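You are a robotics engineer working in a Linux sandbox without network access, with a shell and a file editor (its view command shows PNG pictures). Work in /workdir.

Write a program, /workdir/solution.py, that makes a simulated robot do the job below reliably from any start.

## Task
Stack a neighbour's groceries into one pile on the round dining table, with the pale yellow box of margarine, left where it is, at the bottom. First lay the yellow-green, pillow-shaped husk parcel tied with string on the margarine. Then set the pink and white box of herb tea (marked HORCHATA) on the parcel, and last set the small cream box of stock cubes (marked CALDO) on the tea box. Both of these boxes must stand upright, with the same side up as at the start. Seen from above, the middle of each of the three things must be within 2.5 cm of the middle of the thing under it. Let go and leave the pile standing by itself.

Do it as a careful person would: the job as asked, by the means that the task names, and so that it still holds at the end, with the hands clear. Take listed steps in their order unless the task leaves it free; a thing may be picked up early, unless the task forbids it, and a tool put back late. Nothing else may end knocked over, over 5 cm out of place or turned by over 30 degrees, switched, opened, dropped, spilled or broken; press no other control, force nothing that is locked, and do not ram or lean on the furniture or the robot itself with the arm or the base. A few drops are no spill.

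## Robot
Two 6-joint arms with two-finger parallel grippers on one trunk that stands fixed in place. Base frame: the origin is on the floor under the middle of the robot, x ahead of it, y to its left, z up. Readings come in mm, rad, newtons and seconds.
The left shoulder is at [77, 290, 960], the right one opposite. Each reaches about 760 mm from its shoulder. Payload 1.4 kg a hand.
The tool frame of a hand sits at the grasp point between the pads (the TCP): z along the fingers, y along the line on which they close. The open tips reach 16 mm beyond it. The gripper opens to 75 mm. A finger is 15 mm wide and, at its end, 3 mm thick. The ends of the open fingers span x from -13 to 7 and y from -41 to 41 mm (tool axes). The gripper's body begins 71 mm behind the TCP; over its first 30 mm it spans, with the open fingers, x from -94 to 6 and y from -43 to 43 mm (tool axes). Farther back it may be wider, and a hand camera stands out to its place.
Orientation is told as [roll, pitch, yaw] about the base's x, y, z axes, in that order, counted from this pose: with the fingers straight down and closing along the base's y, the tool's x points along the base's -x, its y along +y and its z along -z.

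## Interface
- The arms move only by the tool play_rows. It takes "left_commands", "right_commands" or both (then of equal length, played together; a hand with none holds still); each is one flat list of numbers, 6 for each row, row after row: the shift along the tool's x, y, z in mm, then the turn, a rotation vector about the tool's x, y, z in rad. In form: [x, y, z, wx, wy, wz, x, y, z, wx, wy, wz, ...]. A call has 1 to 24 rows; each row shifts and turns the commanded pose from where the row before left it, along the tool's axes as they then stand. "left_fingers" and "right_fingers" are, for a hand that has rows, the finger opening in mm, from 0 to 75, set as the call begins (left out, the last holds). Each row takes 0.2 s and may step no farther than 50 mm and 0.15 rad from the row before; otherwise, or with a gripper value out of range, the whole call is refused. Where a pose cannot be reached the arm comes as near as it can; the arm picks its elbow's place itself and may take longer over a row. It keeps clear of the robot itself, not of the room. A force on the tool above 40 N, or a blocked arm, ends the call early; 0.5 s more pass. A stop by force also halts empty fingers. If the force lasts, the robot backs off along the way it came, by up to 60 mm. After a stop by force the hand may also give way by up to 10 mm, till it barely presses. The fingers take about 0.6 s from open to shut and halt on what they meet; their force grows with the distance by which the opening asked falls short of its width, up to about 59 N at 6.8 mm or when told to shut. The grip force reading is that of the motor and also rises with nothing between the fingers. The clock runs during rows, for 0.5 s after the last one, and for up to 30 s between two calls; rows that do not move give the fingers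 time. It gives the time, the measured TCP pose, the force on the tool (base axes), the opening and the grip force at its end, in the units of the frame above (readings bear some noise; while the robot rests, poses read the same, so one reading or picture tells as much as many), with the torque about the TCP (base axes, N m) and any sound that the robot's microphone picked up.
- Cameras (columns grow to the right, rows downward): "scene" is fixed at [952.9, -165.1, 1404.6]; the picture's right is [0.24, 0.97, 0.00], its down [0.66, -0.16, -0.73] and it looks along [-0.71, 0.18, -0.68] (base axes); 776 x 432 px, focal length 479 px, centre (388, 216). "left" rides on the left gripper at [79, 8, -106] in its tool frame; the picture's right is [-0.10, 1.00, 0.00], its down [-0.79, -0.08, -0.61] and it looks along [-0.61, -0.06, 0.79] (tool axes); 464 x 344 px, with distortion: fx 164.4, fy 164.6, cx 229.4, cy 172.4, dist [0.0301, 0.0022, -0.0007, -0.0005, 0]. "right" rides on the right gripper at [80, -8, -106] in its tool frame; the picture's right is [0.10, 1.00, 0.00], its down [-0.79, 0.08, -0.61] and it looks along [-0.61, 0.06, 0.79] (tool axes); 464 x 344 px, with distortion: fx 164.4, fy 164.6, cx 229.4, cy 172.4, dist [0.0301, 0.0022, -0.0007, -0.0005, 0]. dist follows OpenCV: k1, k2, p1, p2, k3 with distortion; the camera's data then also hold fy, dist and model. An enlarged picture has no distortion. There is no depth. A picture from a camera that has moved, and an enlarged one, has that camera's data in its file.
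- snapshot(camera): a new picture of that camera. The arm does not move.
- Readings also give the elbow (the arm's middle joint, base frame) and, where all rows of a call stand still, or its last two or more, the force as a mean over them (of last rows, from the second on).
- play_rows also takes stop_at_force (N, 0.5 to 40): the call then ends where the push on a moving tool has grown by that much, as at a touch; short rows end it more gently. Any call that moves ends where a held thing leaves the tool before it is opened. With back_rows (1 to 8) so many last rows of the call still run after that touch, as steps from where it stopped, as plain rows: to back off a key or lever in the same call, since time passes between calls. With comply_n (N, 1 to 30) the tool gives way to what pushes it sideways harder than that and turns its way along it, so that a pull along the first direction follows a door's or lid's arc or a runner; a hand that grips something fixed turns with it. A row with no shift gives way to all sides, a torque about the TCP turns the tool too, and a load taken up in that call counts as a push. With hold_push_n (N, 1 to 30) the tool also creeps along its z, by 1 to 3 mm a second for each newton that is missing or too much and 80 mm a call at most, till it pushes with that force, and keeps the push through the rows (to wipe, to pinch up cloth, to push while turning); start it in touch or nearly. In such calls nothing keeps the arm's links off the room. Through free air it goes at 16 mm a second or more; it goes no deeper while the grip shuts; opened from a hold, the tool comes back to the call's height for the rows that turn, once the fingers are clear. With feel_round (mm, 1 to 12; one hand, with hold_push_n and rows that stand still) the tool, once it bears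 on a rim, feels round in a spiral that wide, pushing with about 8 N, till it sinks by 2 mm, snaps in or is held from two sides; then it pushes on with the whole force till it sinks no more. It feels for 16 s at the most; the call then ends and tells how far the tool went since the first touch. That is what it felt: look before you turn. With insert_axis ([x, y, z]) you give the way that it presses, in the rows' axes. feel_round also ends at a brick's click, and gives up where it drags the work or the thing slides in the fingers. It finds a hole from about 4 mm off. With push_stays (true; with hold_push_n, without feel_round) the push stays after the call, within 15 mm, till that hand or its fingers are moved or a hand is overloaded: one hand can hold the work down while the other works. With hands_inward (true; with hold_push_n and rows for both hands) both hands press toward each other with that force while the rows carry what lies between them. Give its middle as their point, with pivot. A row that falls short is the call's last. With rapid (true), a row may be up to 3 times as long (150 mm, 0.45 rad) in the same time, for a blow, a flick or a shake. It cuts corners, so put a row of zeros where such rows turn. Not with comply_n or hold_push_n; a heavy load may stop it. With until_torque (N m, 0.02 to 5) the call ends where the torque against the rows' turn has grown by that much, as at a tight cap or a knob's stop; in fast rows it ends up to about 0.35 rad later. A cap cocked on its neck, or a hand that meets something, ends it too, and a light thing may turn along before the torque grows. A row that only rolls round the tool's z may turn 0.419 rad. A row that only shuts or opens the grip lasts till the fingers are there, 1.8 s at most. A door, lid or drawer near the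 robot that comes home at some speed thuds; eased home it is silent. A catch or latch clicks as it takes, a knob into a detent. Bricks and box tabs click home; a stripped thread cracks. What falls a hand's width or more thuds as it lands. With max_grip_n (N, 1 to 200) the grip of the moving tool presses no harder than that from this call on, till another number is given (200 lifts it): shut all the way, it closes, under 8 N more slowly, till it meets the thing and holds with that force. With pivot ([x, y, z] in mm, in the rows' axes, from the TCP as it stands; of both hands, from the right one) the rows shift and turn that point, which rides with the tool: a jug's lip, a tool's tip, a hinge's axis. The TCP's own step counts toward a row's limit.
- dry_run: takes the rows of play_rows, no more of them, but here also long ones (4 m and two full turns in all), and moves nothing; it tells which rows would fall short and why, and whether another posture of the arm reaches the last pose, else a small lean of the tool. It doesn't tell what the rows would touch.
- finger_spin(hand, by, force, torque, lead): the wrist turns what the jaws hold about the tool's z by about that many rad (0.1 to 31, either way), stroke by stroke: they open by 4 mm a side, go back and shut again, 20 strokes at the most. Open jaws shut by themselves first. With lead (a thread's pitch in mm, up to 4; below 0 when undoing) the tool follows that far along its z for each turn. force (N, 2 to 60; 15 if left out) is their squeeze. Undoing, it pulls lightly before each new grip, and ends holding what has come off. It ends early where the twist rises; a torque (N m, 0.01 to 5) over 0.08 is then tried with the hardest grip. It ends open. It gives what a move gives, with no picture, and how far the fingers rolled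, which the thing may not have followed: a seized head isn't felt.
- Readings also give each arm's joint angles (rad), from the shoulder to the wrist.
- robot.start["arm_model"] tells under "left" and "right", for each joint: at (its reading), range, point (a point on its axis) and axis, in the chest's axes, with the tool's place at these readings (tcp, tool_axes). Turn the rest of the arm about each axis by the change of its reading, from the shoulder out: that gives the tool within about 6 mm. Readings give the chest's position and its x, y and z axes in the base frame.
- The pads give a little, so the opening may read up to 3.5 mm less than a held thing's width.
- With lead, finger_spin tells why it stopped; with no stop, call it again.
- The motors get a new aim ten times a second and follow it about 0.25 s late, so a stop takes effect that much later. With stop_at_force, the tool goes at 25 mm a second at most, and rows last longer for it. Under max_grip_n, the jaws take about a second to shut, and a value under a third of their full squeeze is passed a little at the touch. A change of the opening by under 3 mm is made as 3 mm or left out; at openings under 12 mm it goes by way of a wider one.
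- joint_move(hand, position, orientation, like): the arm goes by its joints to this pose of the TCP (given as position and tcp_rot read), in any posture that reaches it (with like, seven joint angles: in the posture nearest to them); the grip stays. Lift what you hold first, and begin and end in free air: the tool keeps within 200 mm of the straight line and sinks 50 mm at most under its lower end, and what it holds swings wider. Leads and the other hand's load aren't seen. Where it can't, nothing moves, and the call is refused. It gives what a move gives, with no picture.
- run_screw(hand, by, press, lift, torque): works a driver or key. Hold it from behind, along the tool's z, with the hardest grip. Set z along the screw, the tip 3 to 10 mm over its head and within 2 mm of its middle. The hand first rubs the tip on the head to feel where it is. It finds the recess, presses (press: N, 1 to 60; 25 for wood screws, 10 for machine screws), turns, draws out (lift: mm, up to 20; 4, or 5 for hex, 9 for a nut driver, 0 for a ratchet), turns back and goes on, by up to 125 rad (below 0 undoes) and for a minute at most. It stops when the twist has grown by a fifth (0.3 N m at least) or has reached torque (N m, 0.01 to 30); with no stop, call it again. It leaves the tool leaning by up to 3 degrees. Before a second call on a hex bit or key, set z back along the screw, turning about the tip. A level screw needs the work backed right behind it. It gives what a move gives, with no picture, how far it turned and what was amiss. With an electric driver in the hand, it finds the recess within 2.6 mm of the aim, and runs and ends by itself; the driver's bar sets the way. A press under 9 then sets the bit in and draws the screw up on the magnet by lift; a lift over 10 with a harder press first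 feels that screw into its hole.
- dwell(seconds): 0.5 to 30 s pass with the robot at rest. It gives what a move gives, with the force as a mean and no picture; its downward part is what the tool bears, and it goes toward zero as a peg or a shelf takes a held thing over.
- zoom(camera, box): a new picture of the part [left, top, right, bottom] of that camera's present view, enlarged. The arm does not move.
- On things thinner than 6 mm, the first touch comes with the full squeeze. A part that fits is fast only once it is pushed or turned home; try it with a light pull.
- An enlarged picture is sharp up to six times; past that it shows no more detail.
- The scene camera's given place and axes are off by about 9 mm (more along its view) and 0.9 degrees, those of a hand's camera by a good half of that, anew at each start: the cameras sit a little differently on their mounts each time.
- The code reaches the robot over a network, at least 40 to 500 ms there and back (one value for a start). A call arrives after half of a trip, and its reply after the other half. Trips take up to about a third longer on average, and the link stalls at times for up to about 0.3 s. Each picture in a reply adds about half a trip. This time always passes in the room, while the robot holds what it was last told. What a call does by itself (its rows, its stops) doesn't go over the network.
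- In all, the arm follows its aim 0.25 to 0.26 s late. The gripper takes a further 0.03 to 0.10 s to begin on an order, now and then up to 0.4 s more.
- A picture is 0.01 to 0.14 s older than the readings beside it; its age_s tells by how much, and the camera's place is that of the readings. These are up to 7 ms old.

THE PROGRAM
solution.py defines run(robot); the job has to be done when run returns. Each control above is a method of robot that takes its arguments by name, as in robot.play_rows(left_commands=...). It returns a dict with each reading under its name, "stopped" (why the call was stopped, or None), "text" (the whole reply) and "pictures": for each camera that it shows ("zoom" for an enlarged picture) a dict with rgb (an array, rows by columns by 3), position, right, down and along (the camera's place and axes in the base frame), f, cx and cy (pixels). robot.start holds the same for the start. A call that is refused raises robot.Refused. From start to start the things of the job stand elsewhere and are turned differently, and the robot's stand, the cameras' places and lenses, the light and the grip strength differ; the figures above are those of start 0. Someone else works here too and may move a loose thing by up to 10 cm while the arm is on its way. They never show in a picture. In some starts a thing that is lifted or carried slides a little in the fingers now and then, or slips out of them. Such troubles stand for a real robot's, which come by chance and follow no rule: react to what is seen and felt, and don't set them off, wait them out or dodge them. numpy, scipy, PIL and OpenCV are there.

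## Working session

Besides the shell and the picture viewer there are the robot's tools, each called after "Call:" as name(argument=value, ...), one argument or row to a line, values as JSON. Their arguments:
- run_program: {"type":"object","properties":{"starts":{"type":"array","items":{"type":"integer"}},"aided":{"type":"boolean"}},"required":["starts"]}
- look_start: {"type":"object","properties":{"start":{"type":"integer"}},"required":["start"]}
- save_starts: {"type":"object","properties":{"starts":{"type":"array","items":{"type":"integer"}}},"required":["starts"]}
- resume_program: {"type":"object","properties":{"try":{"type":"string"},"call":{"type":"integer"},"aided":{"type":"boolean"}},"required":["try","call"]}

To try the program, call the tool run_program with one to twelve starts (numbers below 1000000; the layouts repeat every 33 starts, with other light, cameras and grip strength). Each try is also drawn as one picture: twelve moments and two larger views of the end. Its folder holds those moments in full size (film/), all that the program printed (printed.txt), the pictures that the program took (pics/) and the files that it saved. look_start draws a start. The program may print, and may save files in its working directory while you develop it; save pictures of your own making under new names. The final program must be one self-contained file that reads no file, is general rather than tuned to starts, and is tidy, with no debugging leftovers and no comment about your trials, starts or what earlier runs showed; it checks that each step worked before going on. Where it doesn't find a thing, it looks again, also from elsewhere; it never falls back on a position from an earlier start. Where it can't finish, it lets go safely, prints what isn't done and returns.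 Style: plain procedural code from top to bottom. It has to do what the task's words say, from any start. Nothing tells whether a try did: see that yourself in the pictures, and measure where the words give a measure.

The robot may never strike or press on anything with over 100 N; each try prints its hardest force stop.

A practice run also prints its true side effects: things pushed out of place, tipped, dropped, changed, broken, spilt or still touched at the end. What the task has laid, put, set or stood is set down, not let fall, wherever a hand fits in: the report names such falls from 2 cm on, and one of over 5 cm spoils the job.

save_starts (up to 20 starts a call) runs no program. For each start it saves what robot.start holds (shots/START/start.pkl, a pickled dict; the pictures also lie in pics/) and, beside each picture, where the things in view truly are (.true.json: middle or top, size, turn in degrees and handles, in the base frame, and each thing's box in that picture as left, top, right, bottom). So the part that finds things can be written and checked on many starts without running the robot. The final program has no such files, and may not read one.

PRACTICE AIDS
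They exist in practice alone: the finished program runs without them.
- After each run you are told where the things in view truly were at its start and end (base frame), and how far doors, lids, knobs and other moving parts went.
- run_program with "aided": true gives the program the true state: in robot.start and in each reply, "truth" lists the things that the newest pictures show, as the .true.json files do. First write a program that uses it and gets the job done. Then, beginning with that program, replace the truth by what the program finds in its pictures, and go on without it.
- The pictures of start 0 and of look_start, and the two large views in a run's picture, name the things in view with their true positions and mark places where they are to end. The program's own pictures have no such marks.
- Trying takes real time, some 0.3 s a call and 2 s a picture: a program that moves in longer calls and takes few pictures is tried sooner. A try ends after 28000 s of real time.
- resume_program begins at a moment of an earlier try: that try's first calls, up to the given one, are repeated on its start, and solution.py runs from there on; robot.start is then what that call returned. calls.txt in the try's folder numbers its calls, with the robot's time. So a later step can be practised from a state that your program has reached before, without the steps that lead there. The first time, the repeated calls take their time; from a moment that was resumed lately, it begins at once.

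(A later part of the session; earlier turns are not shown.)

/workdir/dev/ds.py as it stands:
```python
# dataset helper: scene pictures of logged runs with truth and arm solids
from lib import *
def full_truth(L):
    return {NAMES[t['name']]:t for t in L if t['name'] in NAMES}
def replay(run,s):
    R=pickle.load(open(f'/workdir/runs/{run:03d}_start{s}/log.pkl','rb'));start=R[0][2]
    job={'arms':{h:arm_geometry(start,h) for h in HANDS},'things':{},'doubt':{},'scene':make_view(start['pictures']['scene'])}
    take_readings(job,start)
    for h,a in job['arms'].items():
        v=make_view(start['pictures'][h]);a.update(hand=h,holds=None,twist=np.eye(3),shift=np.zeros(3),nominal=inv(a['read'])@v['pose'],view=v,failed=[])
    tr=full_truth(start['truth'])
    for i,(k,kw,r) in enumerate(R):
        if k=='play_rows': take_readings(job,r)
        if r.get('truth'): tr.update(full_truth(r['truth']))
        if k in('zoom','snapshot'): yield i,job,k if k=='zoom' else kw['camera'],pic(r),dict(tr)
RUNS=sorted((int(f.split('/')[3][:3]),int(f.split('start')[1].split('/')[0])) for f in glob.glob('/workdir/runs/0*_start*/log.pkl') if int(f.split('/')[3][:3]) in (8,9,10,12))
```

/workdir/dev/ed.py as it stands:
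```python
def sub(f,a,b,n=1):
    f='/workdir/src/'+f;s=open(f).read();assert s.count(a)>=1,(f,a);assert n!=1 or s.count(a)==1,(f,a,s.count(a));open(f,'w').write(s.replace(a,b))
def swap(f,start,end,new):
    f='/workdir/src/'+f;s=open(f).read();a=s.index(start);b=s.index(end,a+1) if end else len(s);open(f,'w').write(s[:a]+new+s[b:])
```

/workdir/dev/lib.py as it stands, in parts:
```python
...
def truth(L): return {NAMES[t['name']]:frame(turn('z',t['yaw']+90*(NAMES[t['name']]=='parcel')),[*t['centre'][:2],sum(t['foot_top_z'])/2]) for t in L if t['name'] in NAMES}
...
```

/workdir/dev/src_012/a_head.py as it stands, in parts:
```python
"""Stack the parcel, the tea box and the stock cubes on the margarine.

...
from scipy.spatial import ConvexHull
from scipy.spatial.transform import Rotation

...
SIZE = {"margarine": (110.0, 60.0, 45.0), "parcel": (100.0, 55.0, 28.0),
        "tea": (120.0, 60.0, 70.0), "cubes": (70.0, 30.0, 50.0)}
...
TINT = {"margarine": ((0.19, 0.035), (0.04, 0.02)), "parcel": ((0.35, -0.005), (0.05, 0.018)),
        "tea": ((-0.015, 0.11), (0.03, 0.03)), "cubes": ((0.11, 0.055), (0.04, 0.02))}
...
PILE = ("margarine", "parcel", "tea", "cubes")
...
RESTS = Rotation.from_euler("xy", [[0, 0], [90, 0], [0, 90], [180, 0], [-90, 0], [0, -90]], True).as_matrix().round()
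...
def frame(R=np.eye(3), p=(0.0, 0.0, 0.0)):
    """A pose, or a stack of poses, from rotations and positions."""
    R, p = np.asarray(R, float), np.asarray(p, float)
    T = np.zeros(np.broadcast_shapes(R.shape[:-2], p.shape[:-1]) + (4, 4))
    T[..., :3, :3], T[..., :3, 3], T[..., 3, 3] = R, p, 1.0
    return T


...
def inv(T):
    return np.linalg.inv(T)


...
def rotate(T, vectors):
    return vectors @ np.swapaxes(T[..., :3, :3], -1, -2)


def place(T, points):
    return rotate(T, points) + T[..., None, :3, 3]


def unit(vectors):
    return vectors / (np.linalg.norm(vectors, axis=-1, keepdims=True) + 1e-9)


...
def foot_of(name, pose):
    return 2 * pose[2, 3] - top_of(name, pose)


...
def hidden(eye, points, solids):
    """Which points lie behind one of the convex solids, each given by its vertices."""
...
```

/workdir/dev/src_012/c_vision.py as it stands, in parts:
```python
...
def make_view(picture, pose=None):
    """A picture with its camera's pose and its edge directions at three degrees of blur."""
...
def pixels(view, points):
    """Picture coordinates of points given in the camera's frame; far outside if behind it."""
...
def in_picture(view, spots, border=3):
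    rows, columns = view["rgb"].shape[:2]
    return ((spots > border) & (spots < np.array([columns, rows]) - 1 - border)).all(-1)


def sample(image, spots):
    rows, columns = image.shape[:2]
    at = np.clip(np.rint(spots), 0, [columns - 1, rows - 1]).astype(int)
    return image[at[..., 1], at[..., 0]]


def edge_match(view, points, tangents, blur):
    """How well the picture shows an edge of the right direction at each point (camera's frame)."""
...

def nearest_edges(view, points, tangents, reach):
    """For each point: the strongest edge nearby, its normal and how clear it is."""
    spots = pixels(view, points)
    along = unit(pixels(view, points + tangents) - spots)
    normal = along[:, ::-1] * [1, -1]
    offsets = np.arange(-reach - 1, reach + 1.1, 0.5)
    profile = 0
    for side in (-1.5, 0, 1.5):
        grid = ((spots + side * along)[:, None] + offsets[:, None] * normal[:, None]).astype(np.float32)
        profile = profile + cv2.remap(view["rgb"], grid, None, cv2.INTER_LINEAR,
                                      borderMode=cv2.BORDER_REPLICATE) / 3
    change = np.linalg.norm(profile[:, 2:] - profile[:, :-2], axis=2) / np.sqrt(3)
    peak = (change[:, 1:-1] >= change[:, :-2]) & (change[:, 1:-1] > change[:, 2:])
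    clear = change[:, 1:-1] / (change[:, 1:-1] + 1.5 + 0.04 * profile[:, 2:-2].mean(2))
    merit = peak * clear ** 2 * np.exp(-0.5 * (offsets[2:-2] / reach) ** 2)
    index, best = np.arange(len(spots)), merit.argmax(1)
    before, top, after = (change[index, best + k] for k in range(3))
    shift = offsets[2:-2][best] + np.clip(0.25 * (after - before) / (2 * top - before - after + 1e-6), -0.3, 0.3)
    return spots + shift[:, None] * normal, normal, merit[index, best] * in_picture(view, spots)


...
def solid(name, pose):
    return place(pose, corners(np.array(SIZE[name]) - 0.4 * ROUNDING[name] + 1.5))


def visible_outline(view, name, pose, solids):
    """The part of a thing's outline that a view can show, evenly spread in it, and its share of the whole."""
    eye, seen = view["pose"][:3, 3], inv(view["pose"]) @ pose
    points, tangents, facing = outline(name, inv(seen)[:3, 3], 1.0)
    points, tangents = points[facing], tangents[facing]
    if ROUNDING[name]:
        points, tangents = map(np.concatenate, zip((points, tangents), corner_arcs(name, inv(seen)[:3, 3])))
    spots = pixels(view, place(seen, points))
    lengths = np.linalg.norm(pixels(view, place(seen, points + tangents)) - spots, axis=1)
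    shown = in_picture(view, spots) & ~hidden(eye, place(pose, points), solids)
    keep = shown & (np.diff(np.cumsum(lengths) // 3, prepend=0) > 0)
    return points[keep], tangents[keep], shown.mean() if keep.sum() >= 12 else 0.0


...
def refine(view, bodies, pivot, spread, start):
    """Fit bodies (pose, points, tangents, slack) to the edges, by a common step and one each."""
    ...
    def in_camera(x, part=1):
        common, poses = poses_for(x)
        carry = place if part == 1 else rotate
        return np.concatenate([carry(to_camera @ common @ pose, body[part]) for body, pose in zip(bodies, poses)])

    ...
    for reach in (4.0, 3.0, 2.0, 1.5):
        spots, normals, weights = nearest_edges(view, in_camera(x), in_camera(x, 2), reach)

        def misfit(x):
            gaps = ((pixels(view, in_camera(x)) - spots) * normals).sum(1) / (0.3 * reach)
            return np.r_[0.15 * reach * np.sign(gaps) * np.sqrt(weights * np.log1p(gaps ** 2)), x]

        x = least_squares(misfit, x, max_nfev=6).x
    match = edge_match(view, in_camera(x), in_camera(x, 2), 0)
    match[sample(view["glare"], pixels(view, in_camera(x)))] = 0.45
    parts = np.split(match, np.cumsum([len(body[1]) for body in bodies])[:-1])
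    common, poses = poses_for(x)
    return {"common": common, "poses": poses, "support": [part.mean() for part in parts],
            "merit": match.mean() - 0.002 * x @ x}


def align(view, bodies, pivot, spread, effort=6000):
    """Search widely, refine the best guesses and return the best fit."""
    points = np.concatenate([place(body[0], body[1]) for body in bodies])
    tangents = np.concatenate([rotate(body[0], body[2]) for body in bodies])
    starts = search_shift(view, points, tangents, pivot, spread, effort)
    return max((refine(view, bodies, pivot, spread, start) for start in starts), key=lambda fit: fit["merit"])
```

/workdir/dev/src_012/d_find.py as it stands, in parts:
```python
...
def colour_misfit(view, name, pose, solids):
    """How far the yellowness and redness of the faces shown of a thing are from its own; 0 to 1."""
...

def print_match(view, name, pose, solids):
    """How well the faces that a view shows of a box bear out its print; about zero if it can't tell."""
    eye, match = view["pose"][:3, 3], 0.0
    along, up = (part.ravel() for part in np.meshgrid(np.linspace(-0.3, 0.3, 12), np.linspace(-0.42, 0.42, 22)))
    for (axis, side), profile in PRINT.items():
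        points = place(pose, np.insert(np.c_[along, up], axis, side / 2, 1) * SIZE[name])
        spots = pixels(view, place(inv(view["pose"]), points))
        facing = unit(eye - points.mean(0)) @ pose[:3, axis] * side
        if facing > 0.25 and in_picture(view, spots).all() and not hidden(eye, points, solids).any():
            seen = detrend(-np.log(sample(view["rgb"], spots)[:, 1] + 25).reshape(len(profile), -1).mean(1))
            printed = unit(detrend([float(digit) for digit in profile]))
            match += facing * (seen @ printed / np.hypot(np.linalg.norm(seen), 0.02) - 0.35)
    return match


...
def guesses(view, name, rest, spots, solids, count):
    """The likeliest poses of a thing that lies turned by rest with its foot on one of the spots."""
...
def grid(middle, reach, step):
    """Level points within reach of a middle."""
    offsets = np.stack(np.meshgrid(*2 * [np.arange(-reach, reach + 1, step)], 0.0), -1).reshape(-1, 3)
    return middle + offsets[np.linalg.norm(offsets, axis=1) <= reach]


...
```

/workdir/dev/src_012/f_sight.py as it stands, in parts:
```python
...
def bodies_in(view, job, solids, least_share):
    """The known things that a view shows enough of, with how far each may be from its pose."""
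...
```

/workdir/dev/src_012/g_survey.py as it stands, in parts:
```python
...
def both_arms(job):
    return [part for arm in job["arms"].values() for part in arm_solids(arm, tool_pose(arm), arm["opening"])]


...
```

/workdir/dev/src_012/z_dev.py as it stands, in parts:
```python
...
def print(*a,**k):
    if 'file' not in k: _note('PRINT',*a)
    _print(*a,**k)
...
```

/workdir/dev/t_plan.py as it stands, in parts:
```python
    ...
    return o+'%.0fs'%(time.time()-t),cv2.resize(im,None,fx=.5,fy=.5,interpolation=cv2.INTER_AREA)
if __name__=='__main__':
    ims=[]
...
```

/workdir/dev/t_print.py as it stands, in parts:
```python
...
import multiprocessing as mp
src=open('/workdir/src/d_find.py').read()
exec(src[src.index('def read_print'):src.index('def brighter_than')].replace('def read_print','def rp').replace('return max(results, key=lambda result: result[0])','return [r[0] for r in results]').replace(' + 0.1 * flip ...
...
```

```bash
cd /workdir/dev; python - <<'E'
from ed import *
sub('d_find.py','''def print_match(view''','''def likeness(view, name, pose, things, solids):
    """How well a view bears out a thing's colour and its own edges, not those of others; and how much of it shows."""
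    others = {other: things[other] for other in things if other != name}
    points, tangents, share = visible_outline(view, name, pose, solids + solids_of(others, name))
    if share == 0:
        return 0.0, 0.0
    seen = inv(view["pose"]) @ pose
    spots, own = pixels(view, place(seen, points)), np.ones(len(points), bool)
    for other, other_pose in others.items():
        theirs = place(other_pose, visible_outline(view, other, other_pose, solids + solids_of(others, other))[0])
        own &= (cdist(spots, pixels(view, place(inv(view["pose"]), theirs))) > 3).all(1)
    support = edge_support(view, place(seen, points), rotate(seen, tangents))[own].sum() / (own.sum() + 0.2 * (~own).sum())
    return support - colour_misfit(view, name, pose, solids + solids_of(others, name)), share


def print_match(view''')
sub('c_vision.py','''def nearest_edges(''','''def edge_support(view, points, tangents):
    """The sharpest edge match; glare neither bears an edge out nor refutes it."""
    return np.where(sample(view["glare"], pixels(view, points)), 0.45, edge_match(view, points, tangents, 0))


def nearest_edges(''')
sub('c_vision.py','''    match = edge_match(view, in_camera(x), in_camera(x, 2), 0)
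    match[sample(view["glare"], pixels(view, in_camera(x)))] = 0.45
''','''    match = edge_support(view, in_camera(x), in_camera(x, 2))
''')
sub('c_vision.py','''def visible_outline(''','''def solids_of(things, but):
    return [solid(name, pose) for name, pose in things.items() if name != but]


def visible_outline(''')
sub('a_head.py','from scipy.spatial.transform','from scipy.spatial.distance import cdist\nfrom scipy.spatial.transform')
E
cat > t_like.py <<'E'
from ds import *
from multiprocessing import Pool
def work(rs):
    out=[];err=None;n=0
    for i,job,cam,p,tr in replay(*rs):
        if cam not in('zoom','scene'): continue
        if any(t['tilt']>3 for t in tr.values()) or len(tr)<4: continue
        th=truth(tr.values());v=make_view(p);v['cast']=job['scene']['cast'];job['things']=th;job['doubt']=dict.fromkeys(th,1.5);sol=both_arms(job)
        if err is not None: v['pose']=err@v['pose']
        for k in range(3):
            b=bodies_in(v,job,sol,.3)
            if len(b)<2: break
            fit=align(v,list(b.values()),v['pose'],[9,9,14,.6,.6,.6],6000) if err is None else refine(v,list(b.values()),v['pose'],[1,1,1,.1,.1,.1],np.zeros(6))
            v['pose']=inv(fit['common'])@v['pose'];err=inv(fit['common'])@(np.eye(4) if err is None else err);th.update(zip(b,fit['poses']))
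        if len(b)<2: continue
        for name,sup in zip(b,fit['support']):
            l,sh=likeness(v,name,th[name],th,sol);out.append((rs,i,cam,name,'on' if foot_of(name,th[name])>780 else 'table',sup,l,sh))
        if foot_of('parcel',th['parcel'])<780 and n<4 and 'margarine' in b:
            n+=1;rest={k:x for k,x in th.items() if k!='parcel'};m=th['margarine']
            for pose in guesses(v,'parcel',RESTS[0],grid([*m[:2,3],805],48,4),sol+solids_of(rest,'')[:0],2):
                P,T,sh=visible_outline(v,'parcel',pose,sol+solids_of(rest,''))
                if sh<.3: continue
                fit=align(v,[(pose,P,T,np.zeros(6))],frame(p=pose[:3,3]),[3,3,0,0,0,3],300)
                l,sh=likeness(v,'parcel',fit['common']@pose,rest,sol);out.append((rs,i,cam,'phantom','on',fit['support'][0],l,sh))
    return out
if __name__=='__main__':
    with Pool(2) as P: R=sum(P.map(work,RUNS),[])
    pickle.dump(R,open('like.pkl','wb'))
    for key in sorted({r[2:5] for r in R}):
        a=np.array([r[5:] for r in R if r[2:5]==key]);q=lambda x:' '.join('%.2f'%y for y in np.percentile(x,[0,3,20,50,97,100]))
        print(key,len(a),'sup',q(a[:,0]),'| like',q(a[:,1]),'| share',q(a[:,2]))
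E
OMP_NUM_THREADS=1 timeout 570 python t_like.py
```

```text
('scene', 'cubes', 'table') 336 sup 0.50 0.57 0.73 0.81 0.89 0.90 | like 0.50 0.58 0.72 0.80 0.89 0.91 | share 0.33 0.33 0.97 1.00 1.00 1.00
('scene', 'margarine', 'table') 340 sup 0.43 0.59 0.73 0.83 0.92 0.93 | like 0.13 0.55 0.72 0.81 0.92 0.93 | share 0.39 0.43 0.66 0.84 1.00 1.00
('scene', 'parcel', 'on') 151 sup -0.06 -0.03 0.54 0.65 0.77 0.82 | like -0.74 -0.66 0.21 0.50 0.72 0.79 | share 0.31 0.33 0.36 1.00 1.00 1.00
('scene', 'parcel', 'table') 159 sup 0.86 0.87 0.89 0.91 0.95 0.97 | like 0.86 0.87 0.89 0.91 0.95 0.97 | share 0.37 0.57 1.00 1.00 1.00 1.00
('scene', 'phantom', 'on') 168 sup 0.38 0.41 0.49 0.60 0.87 0.89 | like -0.71 -0.52 -0.39 -0.27 0.13 0.20 | share 0.43 0.86 1.00 1.00 1.00 1.00
('scene', 'tea', 'on') 90 sup 0.54 0.66 0.73 0.82 0.88 0.91 | like 0.25 0.41 0.68 0.81 0.87 0.89 | share 0.62 0.96 1.00 1.00 1.00 1.00
('scene', 'tea', 'table') 250 sup -0.06 0.76 0.80 0.85 0.91 0.94 | like -0.78 0.72 0.79 0.85 0.91 0.94 | share 0.39 0.65 1.00 1.00 1.00 1.00
('zoom', 'cubes', 'on') 39 sup 0.63 0.66 0.75 0.81 0.88 0.92 | like 0.20 0.28 0.63 0.77 0.89 0.92 | share 0.50 0.77 0.77 0.77 0.82 0.86
('zoom', 'cubes', 'table') 367 sup 0.68 0.75 0.82 0.88 0.95 0.96 | like 0.39 0.66 0.77 0.86 0.94 0.96 | share 0.33 0.33 0.94 1.00 1.00 1.00
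('zoom', 'margarine', 'table') 411 sup 0.44 0.76 0.82 0.88 0.95 0.97 | like 0.06 0.68 0.80 0.86 0.95 0.97 | share 0.38 0.43 0.65 0.77 1.00 1.00
('zoom', 'parcel', 'on') 192 sup -0.08 -0.03 0.68 0.75 0.84 0.89 | like -0.73 -0.65 0.64 0.73 0.81 0.86 | share 0.29 0.31 0.35 0.44 1.00 1.00
('zoom', 'parcel', 'table') 161 sup 0.83 0.86 0.89 0.91 0.94 0.96 | like 0.83 0.86 0.89 0.91 0.94 0.96 | share 0.32 0.36 1.00 1.00 1.00 1.00
('zoom', 'phantom', 'on') 212 sup 0.28 0.33 0.44 0.55 0.85 0.89 | like -0.77 -0.50 -0.33 -0.19 0.07 0.10 | share 0.42 0.53 1.00 1.00 1.00 1.00
('zoom', 'tea', 'on') 139 sup 0.72 0.76 0.83 0.87 0.93 0.95 | like -0.19 -0.02 0.65 0.83 0.92 0.94 | share 0.51 0.70 0.89 1.00 1.00 1.00
('zoom', 'tea', 'table') 270 sup 0.00 0.80 0.85 0.89 0.93 0.95 | like -0.46 0.38 0.84 0.89 0.93 0.95 | share 0.31 0.51 1.00 1.00 1.00 1.00
```

```bash
cd /workdir/dev; python - <<'E'
from ed import *
swap('d_find.py','def likeness(view','def print_match(view','''def own_support(view, name, pose, things, solids):
    """How well a view bears out those edges of a thing that are no other thing's, and the share that shows."""
    others = {other: things[other] for other in things if other != name}
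    points, tangents, share = visible_outline(view, name, pose, solids + solids_of(others, name))
    to_camera, own = inv(view["pose"]), np.ones(len(points), bool)
    for other, where in others.items():
        theirs = visible_outline(view, other, where, solids + solids_of(others, other))[0]
        own &= (cdist(pixels(view, place(to_camera @ pose, points)),
                      pixels(view, place(to_camera @ where, theirs))) > 3).all(1)
    support = edge_support(view, place(to_camera @ pose, points), rotate(to_camera @ pose, tangents))
    return support[own].sum() / (own.sum() + 0.2 * (~own).sum() + 1), share


''')
E
sed -i 's/l,sh=likeness(\(.*\));out.append((rs,i,cam,name,\(.*\),sup,l,sh))/l,sh=own_support(\1);out.append((rs,i,cam,name,\2,sup,l,sh,colour_misfit(v,name,th[name],sol+solids_of(th,name))))/; s/l,sh=likeness(v,.parcel.,\(.*\),rest,sol);out.append((\(.*\),l,sh))/l,sh=own_support(v,"parcel",\1,rest,sol);out.append((\2,l,sh,colour_misfit(v,"parcel",\1,sol)))/' t_like.py; sed -i "s/'| share',q(a\[:,2\]))/'| colour',q(a[:,3]))/; s/a=np.array(\[r\[5:\] for r in R if r\[2:5\]==key\])/a=np.array([r[5:] for r in R if r[2:5]==key and r[5]>.25])/" t_like.py; OMP_NUM_THREADS=1 timeout 570 python t_like.py; python - <<'E'
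import pickle
R=pickle.load(open('/workdir/dev/like.pkl','rb'))
for r in R:
    if r[3]!='phantom' and r[5]>.4 and r[2]=='zoom' and (r[6]<.55 or r[8]>.45): print(r[:5],*['%.2f'%x for x in r[5:]])
E
```

```text
('scene', 'cubes', 'table') 336 sup 0.50 0.57 0.73 0.81 0.89 0.90 | like 0.50 0.57 0.72 0.79 0.87 0.89 | colour 0.00 0.00 0.00 0.00 0.09 0.15
('scene', 'margarine', 'table') 340 sup 0.43 0.59 0.73 0.83 0.92 0.93 | like 0.43 0.56 0.72 0.81 0.91 0.92 | colour 0.00 0.00 0.00 0.00 0.08 0.30
('scene', 'parcel', 'on') 140 sup 0.27 0.38 0.59 0.66 0.77 0.82 | like 0.00 0.00 0.24 0.49 0.71 0.78 | colour 0.00 0.00 0.00 0.00 0.13 0.21
('scene', 'parcel', 'table') 159 sup 0.86 0.87 0.89 0.91 0.95 0.97 | like 0.84 0.85 0.88 0.90 0.93 0.95 | colour 0.00 0.00 0.00 0.00 0.00 0.03
('scene', 'phantom', 'on') 168 sup 0.38 0.41 0.49 0.60 0.87 0.89 | like -0.13 -0.09 0.00 0.03 0.40 0.42 | colour 0.07 0.13 0.24 0.32 0.57 0.71
('scene', 'tea', 'on') 90 sup 0.54 0.66 0.73 0.82 0.88 0.91 | like 0.46 0.59 0.70 0.80 0.86 0.88 | colour 0.00 0.00 0.00 0.00 0.32 0.39
('scene', 'tea', 'table') 246 sup 0.74 0.77 0.80 0.85 0.91 0.94 | like 0.72 0.75 0.79 0.85 0.91 0.94 | colour 0.00 0.00 0.00 0.00 0.02 0.34
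('zoom', 'cubes', 'on') 39 sup 0.63 0.66 0.75 0.81 0.88 0.92 | like 0.57 0.60 0.74 0.79 0.89 0.91 | colour 0.00 0.00 0.00 0.00 0.35 0.42
('zoom', 'cubes', 'table') 367 sup 0.68 0.75 0.82 0.88 0.95 0.96 | like 0.68 0.74 0.82 0.87 0.93 0.95 | colour 0.00 0.00 0.00 0.00 0.24 0.49
('zoom', 'margarine', 'table') 411 sup 0.44 0.76 0.82 0.88 0.95 0.97 | like 0.43 0.73 0.81 0.87 0.94 0.96 | colour 0.00 0.00 0.00 0.00 0.12 0.44
('zoom', 'parcel', 'on') 182 sup 0.47 0.57 0.69 0.75 0.84 0.89 | like 0.00 0.54 0.67 0.72 0.80 0.84 | colour 0.00 0.00 0.00 0.00 0.04 0.20
('zoom', 'parcel', 'table') 161 sup 0.83 0.86 0.89 0.91 0.94 0.96 | like 0.81 0.86 0.88 0.90 0.93 0.95 | colour 0.00 0.00 0.00 0.00 0.00 0.00
('zoom', 'phantom', 'on') 212 sup 0.28 0.33 0.44 0.55 0.85 0.89 | like -0.17 -0.04 0.00 0.06 0.36 0.41 | colour 0.08 0.12 0.21 0.29 0.63 0.79
('zoom', 'tea', 'on') 139 sup 0.72 0.76 0.83 0.87 0.93 0.95 | like 0.69 0.75 0.82 0.85 0.92 0.94 | colour 0.00 0.00 0.00 0.00 0.75 0.95
('zoom', 'tea', 'table') 265 sup 0.76 0.82 0.85 0.89 0.94 0.95 | like 0.75 0.81 0.85 0.89 0.93 0.95 | colour 0.00 0.00 0.00 0.00 0.15 0.72
((8, 14), 80, 'zoom', 'tea', 'on') 0.83 0.82 1.00 0.89
((8, 14), 118, 'zoom', 'tea', 'on') 0.80 0.80 0.88 0.63
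((8, 15), 122, 'zoom', 'parcel', 'on') 0.47 0.46 0.36 0.00
((8, 15), 162, 'zoom', 'parcel', 'on') 0.55 0.53 0.36 0.00
((8, 18), 113, 'zoom', 'parcel', 'on') 0.51 0.52 0.35 0.00
((9, 15), 117, 'zoom', 'parcel', 'on') 0.50 0.48 0.35 0.00
((9, 15), 157, 'zoom', 'parcel', 'on') 0.50 0.51 0.35 0.00
((9, 24), 81, 'zoom', 'tea', 'on') 0.80 0.79 1.00 0.54
((9, 24), 120, 'zoom', 'tea', 'on') 0.72 0.72 0.88 0.75
((10, 39), 116, 'zoom', 'parcel', 'on') 0.57 0.54 0.31 0.02
((10, 64), 164, 'zoom', 'tea', 'table') 0.90 0.90 0.96 0.72
((10, 64), 200, 'zoom', 'tea', 'on') 0.77 0.70 1.00 0.85
((10, 64), 223, 'zoom', 'tea', 'on') 0.76 0.71 1.00 0.51
((10, 64), 225, 'zoom', 'tea', 'on') 0.81 0.75 1.00 0.95
((10, 64), 227, 'zoom', 'tea', 'on') 0.82 0.78 1.00 0.66
((10, 64), 232, 'zoom', 'tea', 'on') 0.80 0.75 1.00 0.92
((10, 64), 272, 'zoom', 'tea', 'on') 0.79 0.76 0.86 0.75
((12, 47), 231, 'zoom', 'parcel', 'on') 0.72 0.00 0.42 0.00
((12, 54), 2, 'zoom', 'tea', 'table') 0.92 0.92 1.00 0.55
((12, 54), 4, 'zoom', 'tea', 'table') 0.93 0.92 1.00 0.57
((12, 54), 7, 'zoom', 'tea', 'table') 0.92 0.92 1.00 0.66
((12, 54), 90, 'zoom', 'cubes', 'table') 0.89 0.88 1.00 0.49
((12, 55), 269, 'zoom', 'margarine', 'table') 0.44 0.43 1.00 0.38
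((12, 55), 310, 'zoom', 'margarine', 'table') 0.52 0.52 1.00 0.44
```

```bash
cd /workdir/dev
cat > t_col.py <<'E'
from ds import *
from multiprocessing import Pool
def faces(view,name,pose,solids):
    eye, size = view["pose"][:3, 3], np.array(SIZE[name])
    inside = np.array(list(itertools.product(np.linspace(-0.4, 0.4, 9), repeat=2)));out=[]
    for axis, side in itertools.product(range(3), (-1, 1)):
        face = place(pose, np.roll(np.c_[np.full(len(inside), side / 2), inside], axis, 1) * size)
        f=unit(eye - face.mean(0)) @ pose[:3, axis] * side
        if f > 0.2:
            spots = pixels(view, place(inv(view["pose"]), face))
            out.append((f,axis,sample(view["rgb"], spots[in_picture(view, spots) & ~hidden(eye, face, solids)])))
    return out
def work(rs):
    out=[];err=None
    for i,job,cam,p,tr in replay(*rs):
        if cam not in('zoom','scene'): continue
        if any(t['tilt']>3 for t in tr.values()) or len(tr)<4: continue
        th=truth(tr.values());v=make_view(p);v['cast']=job['scene']['cast'];job['things']=th;job['doubt']=dict.fromkeys(th,1.5);sol=both_arms(job)
        if err is not None: v['pose']=err@v['pose']
        for k in range(2):
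            b=bodies_in(v,job,sol,.3)
            if len(b)<2: break
            fit=align(v,list(b.values()),v['pose'],[9,9,14,.6,.6,.6],6000) if err is None else refine(v,list(b.values()),v['pose'],[1,1,1,.1,.1,.1],np.zeros(6))
            v['pose']=inv(fit['common'])@v['pose'];err=inv(fit['common'])@(np.eye(4) if err is None else err);th.update(zip(b,fit['poses']))
        if len(b)<2: continue
        for name,sup in zip(b,fit['support']):
            if sup>.6: out.append((rs,i,cam,name,v['cast'],faces(v,name,th[name],sol+solids_of(th,name))))
    return out
if __name__=='__main__':
    with Pool(2) as P: R=sum(P.map(work,RUNS),[])
    pickle.dump(R,open('col.pkl','wb'))
E
OMP_NUM_THREADS=1 timeout 570 python t_col.py; cat > t_col2.py <<'E'
from lib import *
R=pickle.load(open('col.pkl','rb'))
def old(cast,F):
    c=np.concatenate([f[2] for f in F]);c=c[c.max(1)<250]
    return None if len(c)<10 else (np.log(c+8)-cast).mean(0)
def perface(cast,F):
    c=[f[2] for f in F if len(f[2]) and (f[2].max(1)>=250).mean()<.3]
    c=np.concatenate(c) if c else []
    return None if len(c)<10 else (np.log(c+8)-cast).mean(0)
def lin(cast,F):
    c=[f[2] for f in F if len(f[2]) and (f[2].max(1)>=250).mean()<.3]
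    c=np.concatenate(c) if c else []
    return None if len(c)<10 else np.log(c.mean(0)+8)-cast
for fn in (old,perface,lin):
    print(fn.__name__)
    for name in PILE:
        for cam in('scene','zoom'):
            x=[fn(r[4],r[5]) for r in R if r[3]==name and r[2]==cam];n=sum(a is None for a in x);x=np.array([[a[1]-a[2],a[0]-a[1]] for a in x if a is not None])
            mis=lambda k:np.clip(.12*(np.linalg.norm((x-TINT[k][0])/TINT[k][1],axis=1)-1.7),0,1)
            print('  ',name,cam,len(x),n,'y',100*np.percentile(x[:,0],[1,10,50,90,99]),'r',100*np.percentile(x[:,1],[1,10,50,90,99]),'own',100*np.percentile(mis(name),[90,97,100]),'as',[k[0]+'%.2f'%np.percentile(mis(k),20) for k in PILE if k!=name])
E
python t_col2.py
```

```text
old
   margarine scene 328 1 y [10.4 15.  20.  23.3 27.2] r [0.5 2.1 3.9 5.9 7.7] own [ 2.6  6.6 13.6] as ['p0.21', 't0.60', 'c0.04']
   margarine zoom 407 2 y [12.3 17.4 20.7 25.8 28.2] r [1.1 2.4 4.1 6.8 8.8] own [ 6.3 11.1 31.3] as ['p0.19', 't0.64', 'c0.05']
   parcel scene 273 0 y [26.4 31.9 36.3 38.5 40.8] r [-2.1 -1.1  0.1  1.3  3. ] own [ 0.   9.  12.4] as ['m0.25', 't1.00', 'c0.52']
   parcel zoom 332 0 y [29.5 33.3 36.2 39.1 42.2] r [-1.4 -1.1  0.3  2.   3.3] own [ 0.   2.9 18.4] as ['m0.31', 't1.00', 'c0.57']
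   tea scene 335 0 y [-4.8 -3.9 -2.   0.6  4. ] r [ 5.1  7.9 10.5 13.  23.8] own [ 0.   6.6 39.2] as ['m0.49', 'p0.88', 'c0.22']
   tea zoom 404 0 y [-12.1  -6.5  -2.8   0.2   3.3] r [ 8.   9.2 11.8 19.  34.2] own [16.9 54.4 97.9] as ['m0.53', 'p0.92', 'c0.26']
   cubes scene 319 0 y [ 3.   4.2  8.8 13.6 15.7] r [1.4 3.5 5.3 7.9 8.6] own [ 2.4  9.8 14.9] as ['m0.04', 'p0.48', 't0.20']
   cubes zoom 406 0 y [ 5.2  7.1 10.  15.8 19.6] r [ 4.5  5.1  7.5 10.4 15. ] own [10.8 27.9 48.7] as ['m0.09', 'p0.52', 't0.20']
perface
   margarine scene 319 10 y [13.7 17.  21.3 26.1 30.6] r [0.4 2.5 4.  6.4 7.7] own [ 3.5  7.6 61.8] as ['p0.19', 't0.65', 'c0.06']
   margarine zoom 402 7 y [14.6 18.1 21.1 25.9 28.2] r [1.1 2.4 4.1 7.4 8.8] own [ 7.1 11.2 19.2] as ['p0.19', 't0.65', 'c0.06']
   parcel scene 269 4 y [26.4 31.5 36.3 38.8 41.6] r [-1.8 -1.1  0.1  1.3  3. ] own [ 0.   9.4 12.4] as ['m0.28', 't1.00', 'c0.54']
   parcel zoom 332 0 y [29.5 33.3 36.1 39.1 42.4] r [-1.4 -1.1  0.3  2.   3.3] own [ 0.   2.9 18.4] as ['m0.30', 't1.00', 'c0.57']
   tea scene 328 7 y [-5.1 -3.7 -1.8  3.3  7.2] r [ 4.   7.8 11.1 14.  28.3] own [ 3.5 23.5 58.7] as ['m0.49', 'p0.88', 'c0.23']
   tea zoom 400 4 y [-13.4  -6.3  -2.5   1.8   5.1] r [ 5.7  8.7 11.3 19.3 38.7] own [ 17.4  59.9 100. ] as ['m0.51', 'p0.90', 'c0.25']
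   cubes scene 310 9 y [ 2.5  5.4  9.3 17.9 24.2] r [-0.5  3.4  5.6  8.3 10.4] own [12.  20.5 33.8] as ['m0.03', 'p0.44', 't0.21']
   cubes zoom 403 3 y [ 4.4  6.7 10.  19.5 26.8] r [ 3.   4.5  7.1  9.9 15.1] own [21.7 36.3 71.5] as ['m0.09', 'p0.47', 't0.21']
lin
   margarine scene 319 10 y [ 9.  15.5 20.5 25.7 30.2] r [0.4 1.9 3.8 5.9 7.6] own [ 5.8 11.1 59.5] as ['p0.20', 't0.63', 'c0.06']
   margarine zoom 402 7 y [11.6 16.9 20.8 25.6 28.6] r [1.  2.2 3.8 5.9 7.9] own [ 5.   8.2 13.3] as ['p0.19', 't0.64', 'c0.06']
   parcel scene 269 4 y [24.8 29.8 35.7 38.  40.7] r [-1.8 -0.8  0.1  1.3  3. ] own [ 0.  12.3 14.6] as ['m0.23', 't1.00', 'c0.50']
   parcel zoom 332 0 y [26.8 33.3 36.3 39.6 41.8] r [-1.1 -0.4  0.2  1.7  3.3] own [ 0.   2.9 12.5] as ['m0.31', 't1.00', 'c0.57']
   tea scene 328 7 y [-4.7 -3.4 -1.5  3.3  7.1] r [ 3.9  6.7 10.4 13.4 22.4] own [ 3.9 14.3 47.4] as ['m0.46', 'p0.83', 'c0.20']
   tea zoom 400 4 y [-6.4 -4.2 -2.2  1.   5.1] r [ 5.4  7.9  9.9 13.7 24.8] own [ 2.4 17.5 41.3] as ['m0.50', 'p0.87', 'c0.23']
   cubes scene 310 9 y [ 2.4  5.   7.9 17.6 24.1] r [-0.6  3.1  5.   7.5 10. ] own [11.8 20.4 27.6] as ['m0.05', 'p0.47', 't0.20']
   cubes zoom 403 3 y [ 4.5  5.8  8.  18.2 26.8] r [ 2.9  4.1  5.7  8.6 11. ] own [ 8.9 23.7 44.3] as ['m0.10', 'p0.49', 't0.19']
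```

```bash
cd /workdir/dev; python - <<'E'
s=open('t_col2.py').read()
s=s.replace("for fn in (old,perface,lin):","""def oldlin(cast,F):
    c=np.concatenate([f[2] for f in F]);c=c[c.max(1)<250]
    return None if len(c)<10 else np.log(c.mean(0)+8)-cast
def soft(cast,F):
    c=np.concatenate([f[2] for f in F]);w=np.where(c.max(1)<250,1,.15)
    return None if len(c)<10 else np.log(w@c/w.sum()+8)-cast
for fn in (oldlin,soft):""")
open('t_col2.py','w').write(s)
E
python t_col2.py; cat ../src/d_find.py | sed -n 1,45p
```

```text
oldlin
   margarine scene 328 1 y [ 9.  12.4 18.6 22.9 27.4] r [0.2 1.8 3.6 5.5 7.3] own [ 5.8  9.7 15.6] as ['p0.23', 't0.54', 'c0.01']
   margarine zoom 407 2 y [11.6 15.7 20.1 25.2 28.6] r [0.9 2.3 3.7 5.4 7.7] own [ 2.1  8.2 30.4] as ['p0.21', 't0.60', 'c0.02']
   parcel scene 273 0 y [24.8 30.4 35.7 37.6 39.6] r [-2.1 -0.8  0.1  1.4  3. ] own [ 0.  12.  14.6] as ['m0.23', 't1.00', 'c0.49']
   parcel zoom 332 0 y [27.1 33.6 36.4 39.7 41.5] r [-1.2 -0.4  0.2  1.7  3.3] own [ 0.   2.9 12.5] as ['m0.31', 't1.00', 'c0.58']
   tea scene 335 0 y [-5.2 -3.7 -1.7 -0.1  2.2] r [ 4.2  6.6  9.3 11.9 15.6] own [ 0.   3.3 12.1] as ['m0.46', 'p0.83', 'c0.19']
   tea zoom 404 0 y [-6.  -4.6 -2.5 -0.8  2.6] r [ 6.9  8.3 10.2 13.5 21.3] own [ 0.   7.1 33.1] as ['m0.50', 'p0.88', 'c0.24']
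   cubes scene 319 0 y [ 2.8  4.   7.4 10.1 11.2] r [1.2 2.8 4.8 6.6 7.1] own [ 3.9  9.8 16. ] as ['m0.11', 'p0.51', 't0.18']
   cubes zoom 406 0 y [ 4.7  6.   8.  12.1 13.9] r [ 3.9  4.5  6.1  8.6 11.4] own [ 1.2  9.7 24.4] as ['m0.12', 'p0.53', 't0.19']
soft
   margarine scene 329 0 y [ 9.  11.5 18.4 22.8 27.4] r [0.1 1.3 3.4 5.5 7.1] own [ 6.8 10.5 51.7] as ['p0.23', 't0.52', 'c0.01']
   margarine zoom 409 0 y [11.5 15.6 20.1 24.8 28.6] r [0.8 2.  3.7 5.1 7.7] own [ 2.1  8.3 32.9] as ['p0.20', 't0.59', 'c0.04']
   parcel scene 273 0 y [24.8 29.5 35.6 37.1 39.6] r [-2.1 -0.8  0.1  1.4  3. ] own [ 0.  12.  14.6] as ['m0.21', 't1.00', 'c0.48']
   parcel zoom 332 0 y [26.7 33.6 36.4 39.6 41.5] r [-1.2 -0.4  0.2  1.7  3.3] own [ 0.   3.1 12.5] as ['m0.31', 't1.00', 'c0.58']
   tea scene 335 0 y [-5.4 -3.6 -1.5 -0.   2.4] r [ 2.6  6.3  8.6 10.9 12.5] own [ 0.2  7.  14.5] as ['m0.44', 'p0.82', 'c0.18']
   tea zoom 404 0 y [-5.4 -4.2 -2.4 -0.8  2.4] r [ 6.3  7.6  9.7 12.3 18. ] own [ 0.   0.2 15.3] as ['m0.49', 'p0.87', 'c0.22']
   cubes scene 319 0 y [ 2.8  3.9  7.2  9.5 10.6] r [0.9 2.6 4.5 6.4 6.9] own [ 6.  13.8 17.9] as ['m0.11', 'p0.51', 't0.18']
   cubes zoom 406 0 y [ 4.7  5.7  7.8 11.2 12.7] r [3.8 4.4 5.9 7.7 9.9] own [ 0.   5.4 12.6] as ['m0.12', 'p0.52', 't0.18']


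# ---------------------------------------------------------------- finding things anywhere in a picture

def colour_misfit(view, name, pose, solids):
    """How far the yellowness and redness of the faces shown of a thing are from its own; 0 to 1."""
    eye, size = view["pose"][:3, 3], np.array(SIZE[name])
    inside = np.array(list(itertools.product(np.linspace(-0.4, 0.4, 9), repeat=2)))
    points = []
    for axis, side in itertools.product(range(3), (-1, 1)):
        face = place(pose, np.roll(np.c_[np.full(len(inside), side / 2), inside], axis, 1) * size)
        if unit(eye - face.mean(0)) @ pose[:3, axis] * side > 0.2:
            points.append(face)
    points = np.concatenate(points)
    spots = pixels(view, place(inv(view["pose"]), points))
    colours = sample(view["rgb"], spots[in_picture(view, spots) & ~hidden(eye, points, solids)])
    colours = colours[colours.max(1) < 250]
    if len(colours) < 10:
        return 0.1
    red, green, blue = (np.log(colours + 8) - view["cast"]).mean(0)
    usual, scatter = TINT[name]
    deviation = np.linalg.norm((np.array([green - blue, red - green]) - usual) / scatter)
    return min(1.0, 0.12 * max(0.0, deviation - 1.7))


def own_support(view, name, pose, things, solids):
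    """How well a view bears out those edges of a thing that are no other thing's, and the share that shows."""
    others = {other: things[other] for other in things if other != name}
    points, tangents, share = visible_outline(view, name, pose, solids + solids_of(others, name))
    to_camera, own = inv(view["pose"]), np.ones(len(points), bool)
    for other, where in others.items():
        theirs = visible_outline(view, other, where, solids + solids_of(others, other))[0]
        own &= (cdist(pixels(view, place(to_camera @ pose, points)),
                      pixels(view, place(to_camera @ where, theirs))) > 3).all(1)
    support = edge_support(view, place(to_camera @ pose, points), rotate(to_camera @ pose, tangents))
    return support[own].sum() / (own.sum() + 0.2 * (~own).sum() + 1), share


def print_match(view, name, pose, solids):
    """How well the faces that a view shows of a box bear out its print; about zero if it can't tell."""
    eye, match = view["pose"][:3, 3], 0.0
    along, up = (part.ravel() for part in np.meshgrid(np.linspace(-0.3, 0.3, 12), np.linspace(-0.42, 0.42, 22)))
    for (axis, side), profile in PRINT.items():
        points = place(pose, np.insert(np.c_[along, up], axis, side / 2, 1) * SIZE[name])
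        spots = pixels(view, place(inv(view["pose"]), points))
```

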